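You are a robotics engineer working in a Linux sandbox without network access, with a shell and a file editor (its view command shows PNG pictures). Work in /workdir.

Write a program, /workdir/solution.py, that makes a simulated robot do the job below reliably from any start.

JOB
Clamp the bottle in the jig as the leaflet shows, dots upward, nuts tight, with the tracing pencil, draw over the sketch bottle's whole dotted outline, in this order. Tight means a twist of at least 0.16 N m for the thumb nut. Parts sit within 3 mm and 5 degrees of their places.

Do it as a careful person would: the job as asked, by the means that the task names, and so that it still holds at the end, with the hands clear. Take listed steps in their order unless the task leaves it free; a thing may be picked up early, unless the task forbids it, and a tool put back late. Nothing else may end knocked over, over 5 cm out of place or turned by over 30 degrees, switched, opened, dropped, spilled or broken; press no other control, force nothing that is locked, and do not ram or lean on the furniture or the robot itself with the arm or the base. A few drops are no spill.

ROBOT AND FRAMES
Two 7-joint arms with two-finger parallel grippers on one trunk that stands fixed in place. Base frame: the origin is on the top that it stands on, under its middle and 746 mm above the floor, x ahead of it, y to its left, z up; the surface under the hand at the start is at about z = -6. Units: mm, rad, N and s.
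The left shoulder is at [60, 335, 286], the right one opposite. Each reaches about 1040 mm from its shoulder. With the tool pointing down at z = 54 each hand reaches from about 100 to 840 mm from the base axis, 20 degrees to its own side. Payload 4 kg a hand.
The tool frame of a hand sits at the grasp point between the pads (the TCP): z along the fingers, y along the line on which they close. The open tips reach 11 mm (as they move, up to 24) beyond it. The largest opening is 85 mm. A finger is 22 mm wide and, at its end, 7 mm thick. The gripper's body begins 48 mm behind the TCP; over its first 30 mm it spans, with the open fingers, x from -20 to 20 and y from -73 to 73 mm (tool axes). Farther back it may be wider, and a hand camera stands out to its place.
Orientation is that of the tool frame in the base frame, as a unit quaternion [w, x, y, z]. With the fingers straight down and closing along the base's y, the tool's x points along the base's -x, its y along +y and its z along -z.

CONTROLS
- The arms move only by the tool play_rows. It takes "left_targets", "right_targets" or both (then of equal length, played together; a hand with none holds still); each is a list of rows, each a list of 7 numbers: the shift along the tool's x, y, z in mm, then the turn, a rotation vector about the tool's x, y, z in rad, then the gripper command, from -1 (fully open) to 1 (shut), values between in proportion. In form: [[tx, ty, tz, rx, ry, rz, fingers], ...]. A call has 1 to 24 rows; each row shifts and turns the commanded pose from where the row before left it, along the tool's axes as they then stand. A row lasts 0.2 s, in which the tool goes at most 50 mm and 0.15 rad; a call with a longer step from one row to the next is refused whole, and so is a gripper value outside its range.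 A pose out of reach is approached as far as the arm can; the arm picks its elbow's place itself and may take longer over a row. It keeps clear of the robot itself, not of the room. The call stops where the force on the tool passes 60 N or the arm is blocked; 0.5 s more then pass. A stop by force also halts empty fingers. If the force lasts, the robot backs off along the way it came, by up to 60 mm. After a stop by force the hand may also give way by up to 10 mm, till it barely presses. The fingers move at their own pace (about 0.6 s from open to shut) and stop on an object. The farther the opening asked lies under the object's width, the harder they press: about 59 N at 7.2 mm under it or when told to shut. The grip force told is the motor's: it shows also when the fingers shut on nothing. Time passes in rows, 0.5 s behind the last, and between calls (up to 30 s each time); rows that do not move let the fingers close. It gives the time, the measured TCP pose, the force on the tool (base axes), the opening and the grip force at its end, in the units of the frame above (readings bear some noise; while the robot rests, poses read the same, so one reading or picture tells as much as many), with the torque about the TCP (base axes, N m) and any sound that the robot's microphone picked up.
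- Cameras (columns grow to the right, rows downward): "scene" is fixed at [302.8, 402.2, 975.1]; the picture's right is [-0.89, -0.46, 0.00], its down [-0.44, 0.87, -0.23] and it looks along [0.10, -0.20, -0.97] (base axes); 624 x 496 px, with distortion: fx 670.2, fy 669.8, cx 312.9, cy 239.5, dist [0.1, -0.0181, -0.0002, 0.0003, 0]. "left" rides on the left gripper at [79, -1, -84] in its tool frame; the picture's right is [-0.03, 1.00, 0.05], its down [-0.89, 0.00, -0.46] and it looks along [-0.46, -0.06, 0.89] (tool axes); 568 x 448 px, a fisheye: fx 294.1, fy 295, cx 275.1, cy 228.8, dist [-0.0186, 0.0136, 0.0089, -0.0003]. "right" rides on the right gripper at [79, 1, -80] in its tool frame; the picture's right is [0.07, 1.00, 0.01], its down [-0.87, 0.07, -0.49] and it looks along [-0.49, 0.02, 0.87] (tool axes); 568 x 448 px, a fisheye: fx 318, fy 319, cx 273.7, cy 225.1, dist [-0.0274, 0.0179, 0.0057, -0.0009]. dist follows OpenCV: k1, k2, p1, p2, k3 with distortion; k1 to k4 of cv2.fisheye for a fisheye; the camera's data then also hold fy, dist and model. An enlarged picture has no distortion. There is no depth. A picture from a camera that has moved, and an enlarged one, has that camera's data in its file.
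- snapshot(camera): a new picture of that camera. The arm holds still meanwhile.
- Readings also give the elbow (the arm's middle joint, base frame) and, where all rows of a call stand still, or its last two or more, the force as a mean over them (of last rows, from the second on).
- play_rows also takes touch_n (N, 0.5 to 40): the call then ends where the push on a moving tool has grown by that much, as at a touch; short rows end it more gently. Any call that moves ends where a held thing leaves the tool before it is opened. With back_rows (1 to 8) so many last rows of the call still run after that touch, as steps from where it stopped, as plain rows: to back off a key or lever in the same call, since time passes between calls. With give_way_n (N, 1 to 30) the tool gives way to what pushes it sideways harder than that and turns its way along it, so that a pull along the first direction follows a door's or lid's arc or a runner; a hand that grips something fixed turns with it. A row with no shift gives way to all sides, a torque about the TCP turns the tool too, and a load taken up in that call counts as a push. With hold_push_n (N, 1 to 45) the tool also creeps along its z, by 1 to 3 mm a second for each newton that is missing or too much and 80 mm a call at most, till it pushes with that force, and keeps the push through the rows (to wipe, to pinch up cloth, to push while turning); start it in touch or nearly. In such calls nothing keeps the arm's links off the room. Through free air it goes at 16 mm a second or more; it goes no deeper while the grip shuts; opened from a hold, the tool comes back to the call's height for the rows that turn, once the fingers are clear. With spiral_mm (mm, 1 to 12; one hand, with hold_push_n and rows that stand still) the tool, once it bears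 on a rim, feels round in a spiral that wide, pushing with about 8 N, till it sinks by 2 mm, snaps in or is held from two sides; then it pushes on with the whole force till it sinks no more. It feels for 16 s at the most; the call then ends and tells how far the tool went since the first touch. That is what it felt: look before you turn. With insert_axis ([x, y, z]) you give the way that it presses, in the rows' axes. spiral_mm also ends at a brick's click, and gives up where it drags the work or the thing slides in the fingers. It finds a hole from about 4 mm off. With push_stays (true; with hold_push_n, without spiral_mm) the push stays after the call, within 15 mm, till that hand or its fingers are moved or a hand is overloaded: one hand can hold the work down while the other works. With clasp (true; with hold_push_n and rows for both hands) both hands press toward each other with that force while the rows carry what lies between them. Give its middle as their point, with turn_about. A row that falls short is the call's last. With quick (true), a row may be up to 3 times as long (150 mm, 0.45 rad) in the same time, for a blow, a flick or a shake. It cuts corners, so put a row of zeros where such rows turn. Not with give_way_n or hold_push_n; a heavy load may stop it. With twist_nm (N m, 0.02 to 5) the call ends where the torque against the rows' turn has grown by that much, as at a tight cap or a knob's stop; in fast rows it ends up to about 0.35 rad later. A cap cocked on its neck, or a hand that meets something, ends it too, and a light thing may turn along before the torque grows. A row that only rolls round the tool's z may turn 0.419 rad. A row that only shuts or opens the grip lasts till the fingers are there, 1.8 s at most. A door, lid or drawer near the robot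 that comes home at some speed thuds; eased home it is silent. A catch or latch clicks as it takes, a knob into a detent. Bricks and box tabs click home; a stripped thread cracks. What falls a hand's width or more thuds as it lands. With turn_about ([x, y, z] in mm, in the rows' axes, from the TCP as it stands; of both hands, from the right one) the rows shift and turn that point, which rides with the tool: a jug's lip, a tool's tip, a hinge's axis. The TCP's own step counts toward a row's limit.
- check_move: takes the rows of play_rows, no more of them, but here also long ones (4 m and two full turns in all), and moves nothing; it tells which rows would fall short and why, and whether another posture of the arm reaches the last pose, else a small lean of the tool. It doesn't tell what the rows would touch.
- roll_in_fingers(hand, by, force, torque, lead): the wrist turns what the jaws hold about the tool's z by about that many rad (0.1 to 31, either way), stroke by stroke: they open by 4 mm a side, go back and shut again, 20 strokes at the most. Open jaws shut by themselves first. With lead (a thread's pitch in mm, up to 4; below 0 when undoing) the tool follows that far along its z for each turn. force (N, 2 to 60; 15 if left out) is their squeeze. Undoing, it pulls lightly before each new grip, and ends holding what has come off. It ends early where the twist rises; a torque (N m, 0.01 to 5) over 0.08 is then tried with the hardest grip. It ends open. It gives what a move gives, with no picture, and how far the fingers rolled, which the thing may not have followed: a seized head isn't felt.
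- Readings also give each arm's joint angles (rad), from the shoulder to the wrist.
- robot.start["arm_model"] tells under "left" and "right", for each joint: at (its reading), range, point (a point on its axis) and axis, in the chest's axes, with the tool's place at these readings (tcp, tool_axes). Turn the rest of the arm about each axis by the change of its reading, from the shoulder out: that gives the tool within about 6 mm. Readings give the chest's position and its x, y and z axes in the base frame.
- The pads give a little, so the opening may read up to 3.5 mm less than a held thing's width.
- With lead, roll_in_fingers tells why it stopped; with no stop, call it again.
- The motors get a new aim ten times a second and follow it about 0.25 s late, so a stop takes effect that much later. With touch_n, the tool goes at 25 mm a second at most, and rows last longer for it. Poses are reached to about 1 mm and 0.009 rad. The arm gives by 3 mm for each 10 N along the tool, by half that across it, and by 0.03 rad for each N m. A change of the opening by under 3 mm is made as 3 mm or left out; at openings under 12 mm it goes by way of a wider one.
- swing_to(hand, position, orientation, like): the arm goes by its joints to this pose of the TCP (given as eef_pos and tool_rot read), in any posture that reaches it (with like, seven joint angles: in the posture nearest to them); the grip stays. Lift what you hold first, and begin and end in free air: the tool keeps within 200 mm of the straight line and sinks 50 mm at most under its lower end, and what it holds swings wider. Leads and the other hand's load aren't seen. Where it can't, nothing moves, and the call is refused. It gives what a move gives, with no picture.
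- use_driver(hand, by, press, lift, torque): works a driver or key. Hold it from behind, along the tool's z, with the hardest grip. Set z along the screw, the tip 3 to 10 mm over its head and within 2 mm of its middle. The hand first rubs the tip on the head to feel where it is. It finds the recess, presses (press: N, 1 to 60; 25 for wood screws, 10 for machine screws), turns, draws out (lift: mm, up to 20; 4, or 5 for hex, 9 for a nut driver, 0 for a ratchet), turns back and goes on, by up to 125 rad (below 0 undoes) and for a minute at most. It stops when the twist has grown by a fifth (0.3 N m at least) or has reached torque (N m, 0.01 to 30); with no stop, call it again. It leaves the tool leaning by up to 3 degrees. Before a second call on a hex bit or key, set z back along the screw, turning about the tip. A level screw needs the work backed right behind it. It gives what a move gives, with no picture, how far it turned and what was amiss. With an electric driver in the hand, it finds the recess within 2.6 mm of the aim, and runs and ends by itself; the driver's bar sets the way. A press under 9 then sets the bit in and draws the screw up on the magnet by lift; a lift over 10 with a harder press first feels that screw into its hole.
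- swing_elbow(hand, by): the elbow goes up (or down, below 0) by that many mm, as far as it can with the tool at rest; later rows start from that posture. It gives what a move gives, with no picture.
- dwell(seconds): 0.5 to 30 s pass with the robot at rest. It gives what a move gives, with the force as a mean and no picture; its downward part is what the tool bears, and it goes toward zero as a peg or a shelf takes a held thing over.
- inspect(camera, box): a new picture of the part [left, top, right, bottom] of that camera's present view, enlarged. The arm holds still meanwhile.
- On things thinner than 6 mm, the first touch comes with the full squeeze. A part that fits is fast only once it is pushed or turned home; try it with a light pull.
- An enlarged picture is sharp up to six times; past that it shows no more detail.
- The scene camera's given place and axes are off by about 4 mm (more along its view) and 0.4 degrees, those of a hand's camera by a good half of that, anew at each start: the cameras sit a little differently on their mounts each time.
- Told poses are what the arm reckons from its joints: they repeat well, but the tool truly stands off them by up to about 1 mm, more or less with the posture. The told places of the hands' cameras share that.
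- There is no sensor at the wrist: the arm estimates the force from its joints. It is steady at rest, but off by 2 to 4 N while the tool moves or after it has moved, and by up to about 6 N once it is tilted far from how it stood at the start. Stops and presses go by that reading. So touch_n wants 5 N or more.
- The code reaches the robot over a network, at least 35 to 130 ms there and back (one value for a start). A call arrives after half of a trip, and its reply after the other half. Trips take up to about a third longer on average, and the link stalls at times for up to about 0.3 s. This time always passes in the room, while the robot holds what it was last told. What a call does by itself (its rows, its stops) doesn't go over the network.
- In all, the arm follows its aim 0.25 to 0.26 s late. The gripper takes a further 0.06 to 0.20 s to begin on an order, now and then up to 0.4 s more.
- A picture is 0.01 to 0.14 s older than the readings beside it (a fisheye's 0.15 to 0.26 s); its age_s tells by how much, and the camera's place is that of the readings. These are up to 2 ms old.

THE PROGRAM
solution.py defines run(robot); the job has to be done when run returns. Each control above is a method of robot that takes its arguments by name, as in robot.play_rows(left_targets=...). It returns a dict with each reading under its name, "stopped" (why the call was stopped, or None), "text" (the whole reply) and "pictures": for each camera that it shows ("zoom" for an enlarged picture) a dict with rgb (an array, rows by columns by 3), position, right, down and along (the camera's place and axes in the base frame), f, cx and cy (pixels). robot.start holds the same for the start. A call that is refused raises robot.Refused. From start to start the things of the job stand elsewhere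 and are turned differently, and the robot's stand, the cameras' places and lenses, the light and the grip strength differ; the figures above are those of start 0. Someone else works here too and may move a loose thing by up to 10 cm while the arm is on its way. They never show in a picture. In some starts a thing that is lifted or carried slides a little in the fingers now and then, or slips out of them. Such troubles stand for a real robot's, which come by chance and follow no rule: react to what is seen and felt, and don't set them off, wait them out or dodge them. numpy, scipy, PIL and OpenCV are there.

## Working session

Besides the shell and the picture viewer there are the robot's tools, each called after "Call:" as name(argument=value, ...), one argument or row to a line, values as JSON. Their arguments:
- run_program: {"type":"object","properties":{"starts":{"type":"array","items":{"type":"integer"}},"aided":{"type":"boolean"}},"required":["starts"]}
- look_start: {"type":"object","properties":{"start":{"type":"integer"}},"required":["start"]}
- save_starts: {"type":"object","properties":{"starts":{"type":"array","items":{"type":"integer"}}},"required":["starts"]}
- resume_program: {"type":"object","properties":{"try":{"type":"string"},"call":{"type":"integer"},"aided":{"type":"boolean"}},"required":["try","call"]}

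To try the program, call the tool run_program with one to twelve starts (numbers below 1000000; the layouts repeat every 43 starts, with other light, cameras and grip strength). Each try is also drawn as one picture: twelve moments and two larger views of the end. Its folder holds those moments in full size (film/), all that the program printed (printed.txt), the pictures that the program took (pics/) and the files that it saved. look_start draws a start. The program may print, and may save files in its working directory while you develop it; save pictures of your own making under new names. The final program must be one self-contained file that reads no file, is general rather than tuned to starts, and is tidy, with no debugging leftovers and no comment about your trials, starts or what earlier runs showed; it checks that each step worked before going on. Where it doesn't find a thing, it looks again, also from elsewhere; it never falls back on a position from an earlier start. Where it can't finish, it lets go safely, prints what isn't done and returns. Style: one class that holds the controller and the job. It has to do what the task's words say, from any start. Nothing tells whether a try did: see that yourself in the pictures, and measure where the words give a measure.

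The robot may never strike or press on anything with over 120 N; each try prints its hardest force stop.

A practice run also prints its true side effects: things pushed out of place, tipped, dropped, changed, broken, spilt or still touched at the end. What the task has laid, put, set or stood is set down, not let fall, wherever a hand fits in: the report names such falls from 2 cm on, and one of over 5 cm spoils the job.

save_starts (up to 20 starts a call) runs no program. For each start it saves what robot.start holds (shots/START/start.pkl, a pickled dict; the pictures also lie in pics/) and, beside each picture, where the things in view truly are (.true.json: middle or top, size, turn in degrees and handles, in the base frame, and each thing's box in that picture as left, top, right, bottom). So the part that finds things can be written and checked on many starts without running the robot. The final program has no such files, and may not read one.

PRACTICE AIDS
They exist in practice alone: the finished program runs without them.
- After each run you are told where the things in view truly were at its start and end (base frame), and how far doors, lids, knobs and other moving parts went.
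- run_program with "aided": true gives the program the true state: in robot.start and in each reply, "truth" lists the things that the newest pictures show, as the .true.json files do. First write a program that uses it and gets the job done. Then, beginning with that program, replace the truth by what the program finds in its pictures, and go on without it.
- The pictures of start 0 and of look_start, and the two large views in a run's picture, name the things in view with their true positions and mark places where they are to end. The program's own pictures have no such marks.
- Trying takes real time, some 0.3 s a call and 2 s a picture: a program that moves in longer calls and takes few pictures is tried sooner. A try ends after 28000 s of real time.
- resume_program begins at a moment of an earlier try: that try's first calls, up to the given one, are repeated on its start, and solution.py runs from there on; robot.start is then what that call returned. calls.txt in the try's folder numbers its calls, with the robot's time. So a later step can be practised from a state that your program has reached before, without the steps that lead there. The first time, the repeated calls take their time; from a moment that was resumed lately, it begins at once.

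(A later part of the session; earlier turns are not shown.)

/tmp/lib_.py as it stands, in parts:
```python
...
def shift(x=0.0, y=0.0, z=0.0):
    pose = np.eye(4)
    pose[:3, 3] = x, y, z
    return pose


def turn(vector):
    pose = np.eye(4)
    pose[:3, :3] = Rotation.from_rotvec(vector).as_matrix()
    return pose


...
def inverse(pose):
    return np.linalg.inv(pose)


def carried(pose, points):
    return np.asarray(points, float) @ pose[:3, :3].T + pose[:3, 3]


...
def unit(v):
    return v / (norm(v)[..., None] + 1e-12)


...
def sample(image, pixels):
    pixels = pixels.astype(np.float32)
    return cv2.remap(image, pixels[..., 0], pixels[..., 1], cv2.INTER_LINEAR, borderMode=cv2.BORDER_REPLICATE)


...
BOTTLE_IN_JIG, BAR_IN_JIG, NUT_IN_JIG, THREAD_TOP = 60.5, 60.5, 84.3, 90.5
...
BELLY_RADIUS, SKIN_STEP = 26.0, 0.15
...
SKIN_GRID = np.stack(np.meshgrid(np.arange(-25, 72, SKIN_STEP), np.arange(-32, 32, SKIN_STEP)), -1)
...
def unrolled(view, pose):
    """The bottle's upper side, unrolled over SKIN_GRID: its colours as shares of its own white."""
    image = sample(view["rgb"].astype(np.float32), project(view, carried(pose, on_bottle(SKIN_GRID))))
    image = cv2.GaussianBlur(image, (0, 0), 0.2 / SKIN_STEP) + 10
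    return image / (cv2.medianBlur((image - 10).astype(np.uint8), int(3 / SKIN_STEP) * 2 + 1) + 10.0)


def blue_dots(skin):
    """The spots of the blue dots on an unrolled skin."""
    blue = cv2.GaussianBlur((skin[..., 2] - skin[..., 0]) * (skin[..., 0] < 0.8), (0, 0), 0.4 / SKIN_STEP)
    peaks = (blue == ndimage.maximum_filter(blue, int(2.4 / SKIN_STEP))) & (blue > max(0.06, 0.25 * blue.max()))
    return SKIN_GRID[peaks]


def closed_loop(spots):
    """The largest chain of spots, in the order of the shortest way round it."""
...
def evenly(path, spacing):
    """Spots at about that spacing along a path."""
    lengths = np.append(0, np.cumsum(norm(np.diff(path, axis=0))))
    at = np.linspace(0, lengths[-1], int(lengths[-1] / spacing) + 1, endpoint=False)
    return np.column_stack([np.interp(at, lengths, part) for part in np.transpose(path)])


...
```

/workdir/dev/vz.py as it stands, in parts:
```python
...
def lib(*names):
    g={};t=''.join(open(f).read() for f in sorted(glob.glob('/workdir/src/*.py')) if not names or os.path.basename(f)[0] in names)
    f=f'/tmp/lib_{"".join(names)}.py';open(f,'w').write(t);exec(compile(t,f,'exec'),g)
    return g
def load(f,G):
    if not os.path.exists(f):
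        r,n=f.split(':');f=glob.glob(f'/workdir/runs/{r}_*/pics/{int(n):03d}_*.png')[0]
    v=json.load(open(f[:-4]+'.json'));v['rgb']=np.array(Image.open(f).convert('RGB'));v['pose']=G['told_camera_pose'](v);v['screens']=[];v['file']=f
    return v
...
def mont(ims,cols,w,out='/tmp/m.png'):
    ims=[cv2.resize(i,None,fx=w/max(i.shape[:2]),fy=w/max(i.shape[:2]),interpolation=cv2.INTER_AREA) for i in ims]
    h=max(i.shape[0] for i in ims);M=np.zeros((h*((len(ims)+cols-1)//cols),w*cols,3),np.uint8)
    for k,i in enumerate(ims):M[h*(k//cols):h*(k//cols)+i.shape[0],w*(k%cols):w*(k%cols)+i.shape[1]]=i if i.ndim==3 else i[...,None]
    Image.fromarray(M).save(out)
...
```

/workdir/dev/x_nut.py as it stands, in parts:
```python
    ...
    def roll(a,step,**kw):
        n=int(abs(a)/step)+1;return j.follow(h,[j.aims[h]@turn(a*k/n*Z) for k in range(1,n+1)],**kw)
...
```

View /tmp/m_a.png

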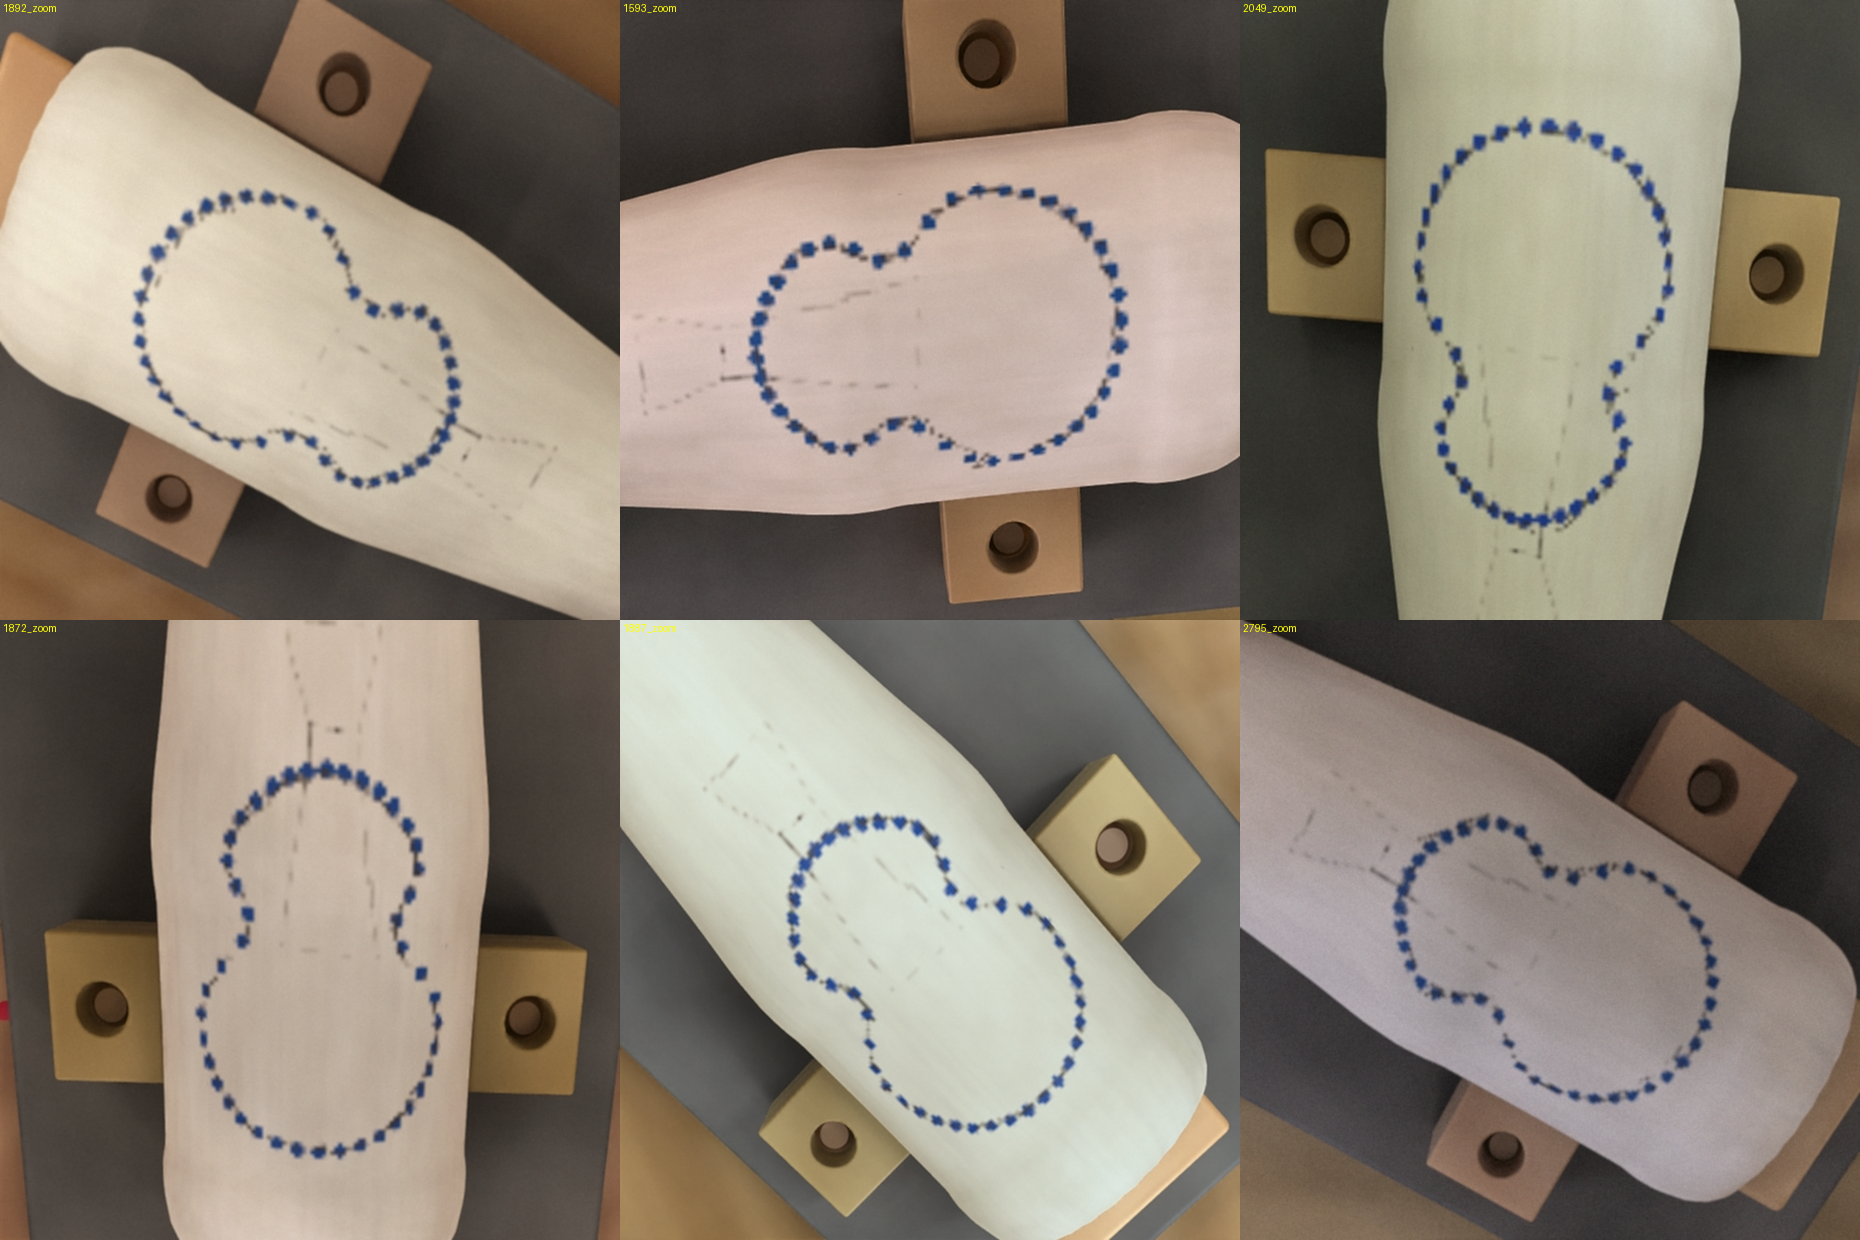

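View /tmp/m_b.png

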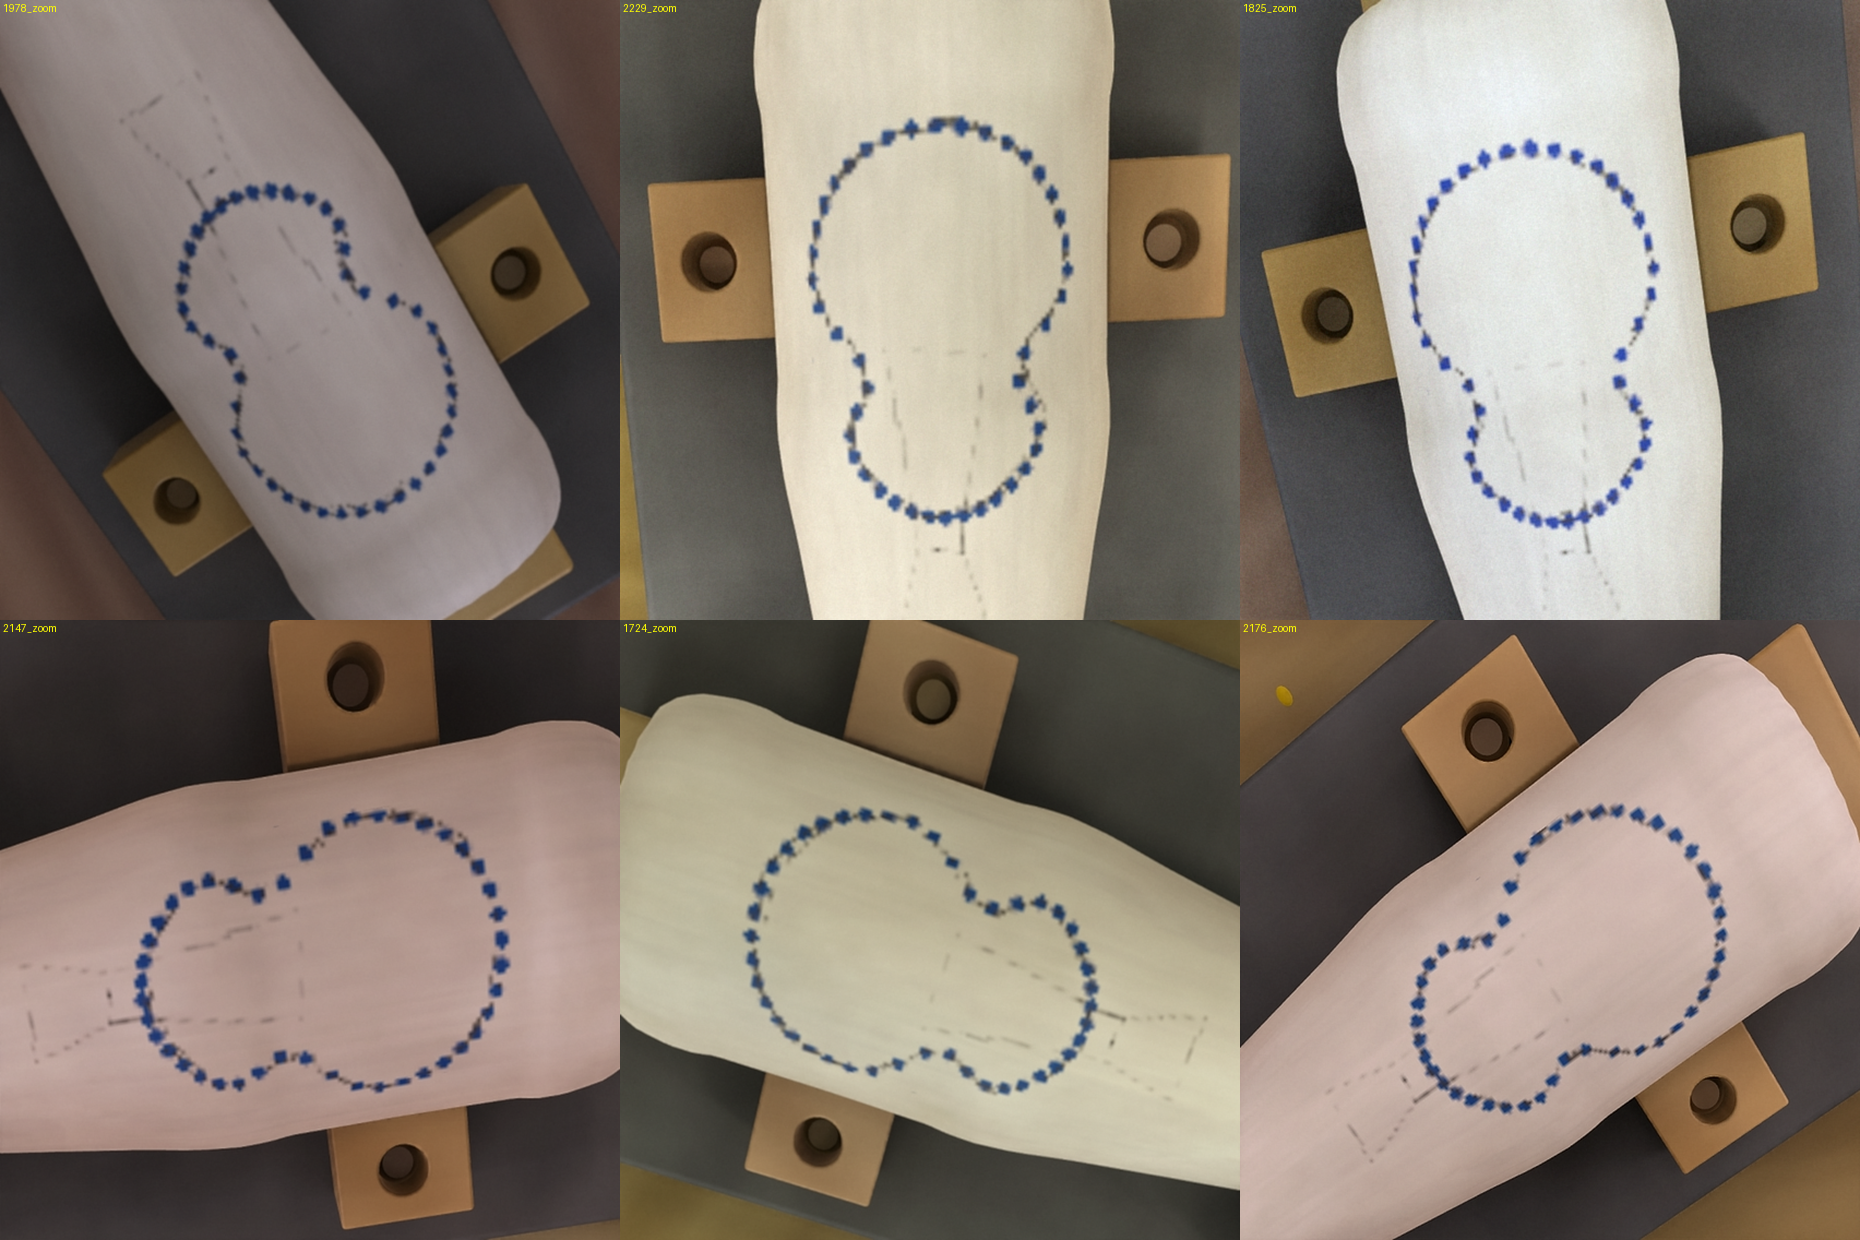

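```bash
cd /workdir && cmp solution.py dev/solution_046.py && cat src/d1_dots.py && cat dev/vz.py | head -60 && cat dev/marks.py && cat runs/046_start475/pics/1892_zoom.json
```

```text
# ---------------------------------------------------------------- the dotted outline

BELLY_RADIUS, SKIN_STEP = 26.0, 0.15
PENCIL_PUSH, SIDE_GIVE, END_GIVE = 2.6, 0.7, 0.37
SKIN_GRID = np.stack(np.meshgrid(np.arange(-25, 72, SKIN_STEP), np.arange(-32, 32, SKIN_STEP)), -1)


def bottle_radius(x):
    return np.interp(x, *np.transpose(BOTTLE_BODY[:-2]))


def on_bottle(spots):
    """Points in the bottle's frame for spots on its unrolled skin: mm along it, and mm round it from its top."""
    along, angle = spots[..., 0], spots[..., 1] / BELLY_RADIUS
    return np.stack([along, bottle_radius(along) * np.sin(angle), bottle_radius(along) * np.cos(angle)], -1)


def unrolled(view, pose):
    """The bottle's upper side, unrolled over SKIN_GRID: its colours as shares of its own white."""
    image = sample(view["rgb"].astype(np.float32), project(view, carried(pose, on_bottle(SKIN_GRID))))
    image = cv2.GaussianBlur(image, (0, 0), 0.2 / SKIN_STEP) + 10
    return image / (cv2.medianBlur((image - 10).astype(np.uint8), int(3 / SKIN_STEP) * 2 + 1) + 10.0)


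def blue_dots(skin):
    """The spots of the blue dots on an unrolled skin."""
    blue = cv2.GaussianBlur((skin[..., 2] - skin[..., 0]) * (skin[..., 0] < 0.8), (0, 0), 0.4 / SKIN_STEP)
    peaks = (blue == ndimage.maximum_filter(blue, int(2.4 / SKIN_STEP))) & (blue > max(0.06, 0.25 * blue.max()))
    return SKIN_GRID[peaks]


def closed_loop(spots):
    """The largest chain of spots, in the order of the shortest way round it."""
    apart = norm(spots[:, None] - spots)
    labels = connected_components(apart < 7)[1]
    order, rest = [], list(np.flatnonzero(labels == np.bincount(labels).argmax()))
    while rest:
        order.append(rest.pop(apart[order[-1], rest].argmin() if order else 0))
    for _, (i, k) in itertools.product(range(5), itertools.combinations(range(len(order)), 2)):
        a, b, c, d = order[i - 1], order[i], order[k - 1], order[k]
        if apart[a, c] + apart[b, d] < apart[a, b] + apart[c, d] - 1e-6:
            order[i:k] = order[i:k][::-1]
    return spots[order]


def lead_tip(view, pencil):
    """The pixel of a held pencil's tip, found by the bare wood of its point before the white bottle; or None."""
    per_mm, (behind, tip) = view["f"] / gap(view["pose"], pencil)[0], project(view, carried(pencil, [5 * Z, 0 * Z]))
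    half, across = int(8 * per_mm), unit(tip - behind)[::-1] * [1, -1]

    def cone(low, high, more):
        rings = np.vstack([circle(height * Z, 0.3 + 0.23 * height + more, 16)[:, :3] for height in (low, high)])
        corners = cv2.convexHull((project(view, carried(pencil, rings)) - tip + half).round().astype(np.int32))
        return cv2.fillConvexPoly(np.zeros((2 * half + 1,) * 2, np.float32), corners, 1)

    def aside(image, middle):
        return (np.moveaxis(np.indices(image.shape)[::-1], 0, -1) - middle) @ across / per_mm

    image = tones(view, 0.12 * per_mm)
    redness = image[..., 0] - image[..., 2]
    redness = (redness - np.median(redness[image[..., 2] > np.median(image[..., 2])])).clip(0, 0.3)
    around = cone(0, 6, 2) * (1 - cone(2.5, 16, 0.1))
    wood, *sides = [cv2.filter2D(redness, -1, part / (part.sum() + 1e-6))
                    for part in (cone(3, 8, 0), around * (aside(around, half) < 0), around * (aside(around, half) > 0))]
    _, score, _, pixel = cv2.minMaxLoc((wood - np.maximum(*sides)) * (np.abs(aside(wood, tip)) < 2))
    return np.array(pixel, float) if score > 0.12 else None


def evenly(path, spacing):
    """Spots at about that spacing along a path."""
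    lengths = np.append(0, np.cumsum(norm(np.diff(path, axis=0))))
    at = np.linspace(0, lengths[-1], int(lengths[-1] / spacing) + 1, endpoint=False)
    return np.column_stack([np.interp(at, lengths, part) for part in np.transpose(path)])


def downhill_strokes(loop, longest=90):
    """The indices, rising or falling, of short strokes that cover a loop, each of which runs down the bottle's side."""
    depth = ndimage.gaussian_filter1d(np.abs(loop[:, 1]), 8, mode="wrap")
    senses = np.where(np.roll(depth, -1) > depth, 1, -1)
    turns = np.flatnonzero(senses != np.roll(senses, 1))
    return [part for first, last in zip(turns, [*turns[1:], turns[0] + len(loop)])
            for part in np.array_split(np.arange(first, last + 1)[::senses[first]], (last - first) // longest + 1)]


def follow_dots(view, pose, dots):
    """The bottle's pose, close to the given one, that puts its known dots where a view shows them; or None."""
    per_mm, slack = view["f"] / gap(view["pose"], pose)[0], np.array([3, 3, 2, 0.05, 0.01, 0.03])

    def places(spots, twist):
        return project(view, carried(nudged(pose, pose, twist * slack), on_bottle(spots))) / per_mm

    twist = np.zeros(6)
    seen = places(blue_dots(unrolled(view, pose)), twist)
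    shifts = seen[:, None] - places(dots, twist)
    pairs = np.argwhere(norm(shifts) < 12)
    agree = cdist(*[shifts[tuple(pairs.T)]] * 2) < 0.9
    if agree.sum(1).max(initial=0) < 12:
        return None
    which, known = pairs[agree[agree.sum(1).argmax()]].T
    for _ in range(3):
        twist = least_squares(lambda t: np.append((places(dots[known], t) - seen[which]) / 0.2, t), twist).x
        which, known = np.nonzero(cdist(seen, places(dots, twist)) < 0.9)
    return nudged(pose, pose, twist * slack)


def line_offsets(before, after, marks):
    """Where two skins show a new line beside a stroke's marks: each as a spot, the direction across it and the offset."""
    blank = ndimage.minimum_filter(before.min(-1), 5) > 0.88
    darker = ((before - after).mean(-1).clip(-0.2, 0.2) * blank).astype(np.float32)
    path, offsets = evenly(marks, 0.25), np.arange(-4.5, 4.5, 0.1)
    for piece in np.array_split(path, len(path) // 24) if len(path) > 24 else ():
        across = unit(piece[-1] - piece[0])[::-1] * [1, -1]
        cells = (piece[:, None] + np.outer(offsets, across) - SKIN_GRID[0, 0]) / SKIN_STEP
        weight = sample(blank.astype(np.float32), cells).mean(0)
        profile = ndimage.gaussian_filter1d(sample(darker, cells).mean(0) / (weight + 0.15), 3)
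        offset = offsets[profile.argmax()]
        if profile.max() > 0.015 + 2 * np.abs(profile[np.abs(offsets - offset) > 1.5]).max():
            yield *piece.mean(0), *across, offset


def line_drift(offsets, spots):
    """How far beside the spots the pencil's line comes out, by a smooth fit to the offsets seen so far."""
    places, across, sizes = np.split(np.reshape(offsets, (-1, 5)), [2, 4], axis=1)
    among, toward = [np.exp(-cdist(some / [60, 28], places / [60, 28]) ** 2) for some in (places, spots)]
    return toward @ (across * np.linalg.solve(among * (across @ across.T) + 0.4 * np.eye(len(places)), sizes))


def outward_at(spot):
    return unit(on_bottle(spot) * [0, 1, 1])


def skin_height(points):
    """How far points in the bottle's frame lie above its skin."""
    return norm(points[..., 1:]) - bottle_radius(points[..., 0])


def spot_under(point):
    return np.array([point[0], BELLY_RADIUS * np.arctan2(point[1], point[2])])
import json,glob,os,sys,numpy as np,cv2
from PIL import Image
def lib(*names):
    g={};t=''.join(open(f).read() for f in sorted(glob.glob('/workdir/src/*.py')) if not names or os.path.basename(f)[0] in names)
    f=f'/tmp/lib_{"".join(names)}.py';open(f,'w').write(t);exec(compile(t,f,'exec'),g)
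    return g
def load(f,G):
    if not os.path.exists(f):
        r,n=f.split(':');f=glob.glob(f'/workdir/runs/{r}_*/pics/{int(n):03d}_*.png')[0]
    v=json.load(open(f[:-4]+'.json'));v['rgb']=np.array(Image.open(f).convert('RGB'));v['pose']=G['told_camera_pose'](v);v['screens']=[];v['file']=f
    return v
def overlay(G,v,items,others=(),k=1):
    im=cv2.resize(v['rgb'],None,fx=k,fy=k,interpolation=cv2.INTER_CUBIC)
    for shape,pose in items:
        eye=v['pose'][:3,3];P,_=G['outline'](shape,G['carried'](np.linalg.inv(pose),eye));P=G['carried'](pose,P)
        P=P[~G['hidden'](P,eye,[(shape['solids'],pose),*v['screens'],*others])]
        for u in G['project'](v,P):
            if abs(u).max()<5000: cv2.circle(im,(int(((u[0]+.5)*k-.5)*16),int(((u[1]+.5)*k-.5)*16)),16,(0,255,0),-1,cv2.LINE_AA,4)
    return im
def mont(ims,cols,w,out='/tmp/m.png'):
    ims=[cv2.resize(i,None,fx=w/max(i.shape[:2]),fy=w/max(i.shape[:2]),interpolation=cv2.INTER_AREA) for i in ims]
    h=max(i.shape[0] for i in ims);M=np.zeros((h*((len(ims)+cols-1)//cols),w*cols,3),np.uint8)
    for k,i in enumerate(ims):M[h*(k//cols):h*(k//cols)+i.shape[0],w*(k%cols):w*(k%cols)+i.shape[1]]=i if i.ndim==3 else i[...,None]
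    Image.fromarray(M).save(out)
def spy(run):
    d=run if os.path.isdir(run) else sorted(glob.glob(f'/workdir/runs/{run}*'))[0]
    return [json.loads(l) for l in open(d+'/spy.jsonl')]
def toolpose(run,n,h):
    from scipy.spatial.transform import Rotation
    last=None
    for e in spy(run):
        r=e.get('r',{})
        if h+'_eef_pos' in r:last=r
        if r.get('file','').startswith(f'pics/{n:03d}_'):break
    q=last[h+'_tool_rot'];T=np.eye(4);T[:3,3]=last[h+'_eef_pos'];T[:3,:3]=Rotation.from_quat(q[1:]+q[:1]).as_matrix();return T,last[h+'_opening']
def survey(d,G,tags=None):
    import pickle
    out=[]
    for tag,v in pickle.load(open(d+'/views.pkl','rb')):
        if tags and tag not in tags:continue
        v['rgb']=np.array(Image.open(d+'/'+v['file']).convert('RGB'));v['tag']=tag
        v['screens']=[(G['hand_solids'](85)[:7],v['tool'])] if 'tool' in v else []
        out.append(v)
    return out
from offplan import *
import glob,re
out=[]
for run in sys.argv[1:]:
    d='/workdir/runs/'+run;st=pickle.load(open(d+'/end.pkl','rb'))
    f=max(glob.glob(d+'/skin*.png'),key=lambda f:int(re.findall(r'skin(\d+)',f)[0]));im=cv2.imread(f)
    x0,x1,y0,y1=[int(v/SKIN_STEP) for v in(12+25,48+25,-24+32,24+32)];k=3
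    im=cv2.resize(im[y0:y1,x0:x1],None,fx=k,fy=k,interpolation=cv2.INTER_CUBIC)
    for m in st['marks']:
        p=((m-SKIN_GRID[0,0])/SKIN_STEP-[x0,y0]+.5)*k;cv2.circle(im,(int(p[0]),int(p[1])),3,(0,0,255),1)
    out.append(np.vstack([im[:340],im[-340:]]))
cv2.imwrite('/tmp/m.png',np.vstack([np.hstack(out[i:i+2]) for i in range(0,len(out),2)]))
{"position": [201.6, -44.3, 297.3], "right": [0.4903, -0.8713, -0.0216], "down": [-0.7608, -0.44, 0.477], "along": [-0.4251, -0.2174, -0.8786], "f": 1142.3, "cx": 279.5, "cy": 849.7, "age_s": 0.228}
```

```bash
cd /workdir/dev && export OMP_NUM_THREADS=1 && cat > ends046.py <<'EOF'
# start: jig(x,y,z,turn), belly, neck, bottle, bar, nut, nut
E={475:[(187,-77,44,93),(185,-34,29,-87),(191,-142,34,-87),(187,-78,54,-177),(191,-143,66,93),(154,-144,85),(228,-140,85)],
477:[(301,-231,43,-50),(329,-265,28,130),(259,-182,33,130),(301,-232,52,40),(259,-181,65,-50),(231,-206,84),(287,-158,84)],
480:[(273,-246,46,173),(229,-240,31,173),(338,-254,36,173),(272,-246,56,-97),(338,-254,68,-7),(342,-218,87),(333,-291,87)],
483:[(371,-264,42,175),(328,-260,27,175),(436,-270,32,175),(371,-264,52,-96),(436,-270,64,-5),(433,-307,83),(439,-233,83)],
484:[(298,-318,47,162),(256,-304,32,162),(359,-339,37,162),(297,-318,57,-109),(360,-338,69,162),(348,-373,88),(371,-303,88)],
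488:[(215,176,42,-123),(191,139,27,-123),(250,231,32,-123),(215,176,51,-33),(251,231,64,-123),(281,211,83),(219,250,83)],
492:[(274,-368,48,148),(237,-345,33,-32),(329,-403,37,148),(274,-368,57,-122),(329,-403,69,-32),(349,-371,88),(309,-434,88)],
502:[(334,10,44,96),(329,54,29,-84),(341,-55,34,-84),(334,11,54,-174),(341,-55,66,96),(304,-59,85),(378,-51,85)],
503:[(328,-332,50,16),(371,-320,35,-164),(266,-350,40,-164),(329,-332,59,106),(266,-350,72,16),(256,-314,91),(276,-385,91)],
504:[(206,133,40,-85),(210,89,25,-85),(201,198,30,-85),(206,133,50,4),(200,199,62,-85),(164,195,81),(237,201,81)],
511:[(441,-237,46,70),(455,-195,31,-110),(419,-298,36,70),(441,-236,56,160),(419,-299,68,70),(454,-311,87),(384,-286,87)],
513:[(314,-287,46,158),(273,-270,31,-22),(374,-312,36,158),(313,-287,56,-113),(375,-312,68,158),(388,-278,87),(360,-346,87)]}
EOF
cat > gaps.py <<'EOF'
import sys,glob,re,importlib
from vz import *
G=lib('a','b','c','d');globals().update({k:v for k,v in G.items() if not k.startswith('__')})
run=sys.argv[1];E=importlib.import_module('ends'+run).E
ims=[]
for s,e in E.items():
    jig=shift(*e[0][:2],e[0][2]-50)@turn(np.radians(e[0][3])*Z)
    rel=[carried(inverse(jig),np.array(p[:3],float)).round(0) for p in e[1:]]
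    ang=[(p[3]-e[0][3]+45)%90-45 for p in e[1:5]]
    fs=sorted(glob.glob(f'/workdir/runs/{run}_start{s}/pics/*_zoom.png'),key=lambda f:int(re.findall(r'(\d+)_zoom',f)[0]))
    v=load(fs[-1],G);pose=jig@shift(z=BOTTLE_IN_JIG)
    skin=unrolled(v,pose);dots=closed_loop(blue_dots(skin));around=dots[:,1].mean()
    pose=pose@turn(-around/BELLY_RADIUS*X);skin=unrolled(v,pose);dots=closed_loop(blue_dots(skin))
    loop=evenly([*dots,dots[0]],0.15);tan=unit(np.roll(loop,-4,0)-np.roll(loop,4,0));nor=tan[:,::-1]*[1,-1]
    off=np.arange(-1.5,1.51,0.1);cells=(loop[:,None]+off[:,None]*nor[:,None]-SKIN_GRID[0,0])/SKIN_STEP
    dark=1-sample(skin[...,2].astype(np.float32),cells).min(1)
    blank=dark<0.05;lab,n=ndimage.label(blank);g=[(round((lab==i).sum()*.15,1),tuple((loop[lab==i].mean(0)-[dots[:,0].min(),0]).round(0))) for i in range(1,n+1) if (lab==i).sum()*.15>=.9]
    print(s,'dots',len(dots),'roll %.1f'%np.degrees(around/BELLY_RADIUS),'len %.0f'%(len(loop)*.15),'blank %.1f%%'%(100*blank.mean()),[(float(a),float(b[0]),float(b[1])) for a,b in g])
    print('     ',*[r.astype(int) for r in rel],ang)
    x0,x1,y0,y1=[int(t/SKIN_STEP) for t in(-3+25,66+25,-25+32,25+32)]
    ims.append((skin[y0:y1,x0:x1].clip(.4,1.05)*390-156).clip(0,255).astype(np.uint8))
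mont(ims,3,620)
EOF
python3 gaps.py 046
```

```text
475 dots 44 roll -1.9 len 154 blank 1.5% []
      [43  0 35] [-65  -1  40] [-1  0 60] [-66  -1  72] [-65  36  91] [-65 -38  91] [0, 0, 0, 0]
477 dots 44 roll -5.8 len 151 blank 1.7% []
      [44  0 35] [-65  -1  40] [ 1 -1 59] [-65   0  72] [-64 -38  91] [-65  36  91] [0, 0, 0, 0]
480 dots 44 roll -3.5 len 154 blank 5.3% [(1.2, 23.0, -13.0), (1.3, 25.0, 15.0), (1.0, 35.0, 19.0)]
      [44 -1 35] [-65   0  40] [ 1  0 60] [-65   0  72] [-65 -36  91] [-65  37  91] [0, 0, 0, 0]
483 dots 44 roll 6.4 len 151 blank 5.9% [(1.5, 23.0, -14.0), (1.0, 25.0, 15.0), (1.6, 28.0, 18.0)]
      [43  0 35] [-65   0  40] [ 0  0 60] [-65   0  72] [-66  37  91] [-65 -37  91] [0, 0, -1, 0]
484 dots 44 roll -4.9 len 152 blank 3.6% [(1.5, 27.0, 17.0)]
      [44  0 35] [-65   1  40] [ 1  0 60] [-65   0  72] [-65  37  91] [-65 -37  91] [0, 0, -1, 0]
488 dots 44 roll 5.4 len 153 blank 4.9% [(1.0, 50.0, -8.0), (1.2, 24.0, -14.0)]
      [44  0 35] [-65  -1  40] [ 0  0 59] [-66   0  72] [-65  36  91] [-64 -37  91] [0, 0, 0, 0]
492 dots 44 roll -5.1 len 155 blank 4.8% [(1.0, 31.0, 20.0), (2.6, 24.0, 14.0)]
      [44  0 35] [-65   1  39] [ 0  0 59] [-65   1  71] [-65 -37  90] [-65  37  90] [0, 0, 0, 0]
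502 dots 44 roll 5.3 len 156 blank 1.9% []
      [44  0 35] [-65   0  40] [ 1  0 60] [-65   0  72] [-65  37  91] [-65 -37  91] [0, 0, 0, 0]
503 dots 44 roll -4.5 len 154 blank 5.8% [(1.0, 32.0, -21.0), (1.6, 21.0, -11.0)]
      [45  0 35] [-65   0  40] [ 1  0 59] [-65   0  72] [-64  37  91] [-65 -37  91] [0, 0, 0, 0]
504 dots 44 roll -4.9 len 153 blank 8.3% [(1.0, 52.0, 2.0), (2.7, 24.0, 14.0), (1.5, 21.0, 12.0), (1.2, 13.0, -14.0)]
      [44  0 35] [-65   1  40] [ 0  0 60] [-66   0  72] [-65 -36  91] [-65  37  91] [0, 0, -1, 0]
511 dots 44 roll -1.2 len 153 blank 3.3% []
      [44  1 35] [-65   0  40] [ 1  0 60] [-66  -1  72] [-65 -38  91] [-66  37  91] [0, 0, 0, 0]
513 dots 44 roll 1.6 len 159 blank 5.8% [(1.2, 29.0, 19.0), (2.8, 25.0, 15.0)]
      [44  0 35] [-65   1  40] [ 1  0 60] [-66   0  72] [-65 -36  91] [-65  37  91] [0, 0, -1, 0]
```

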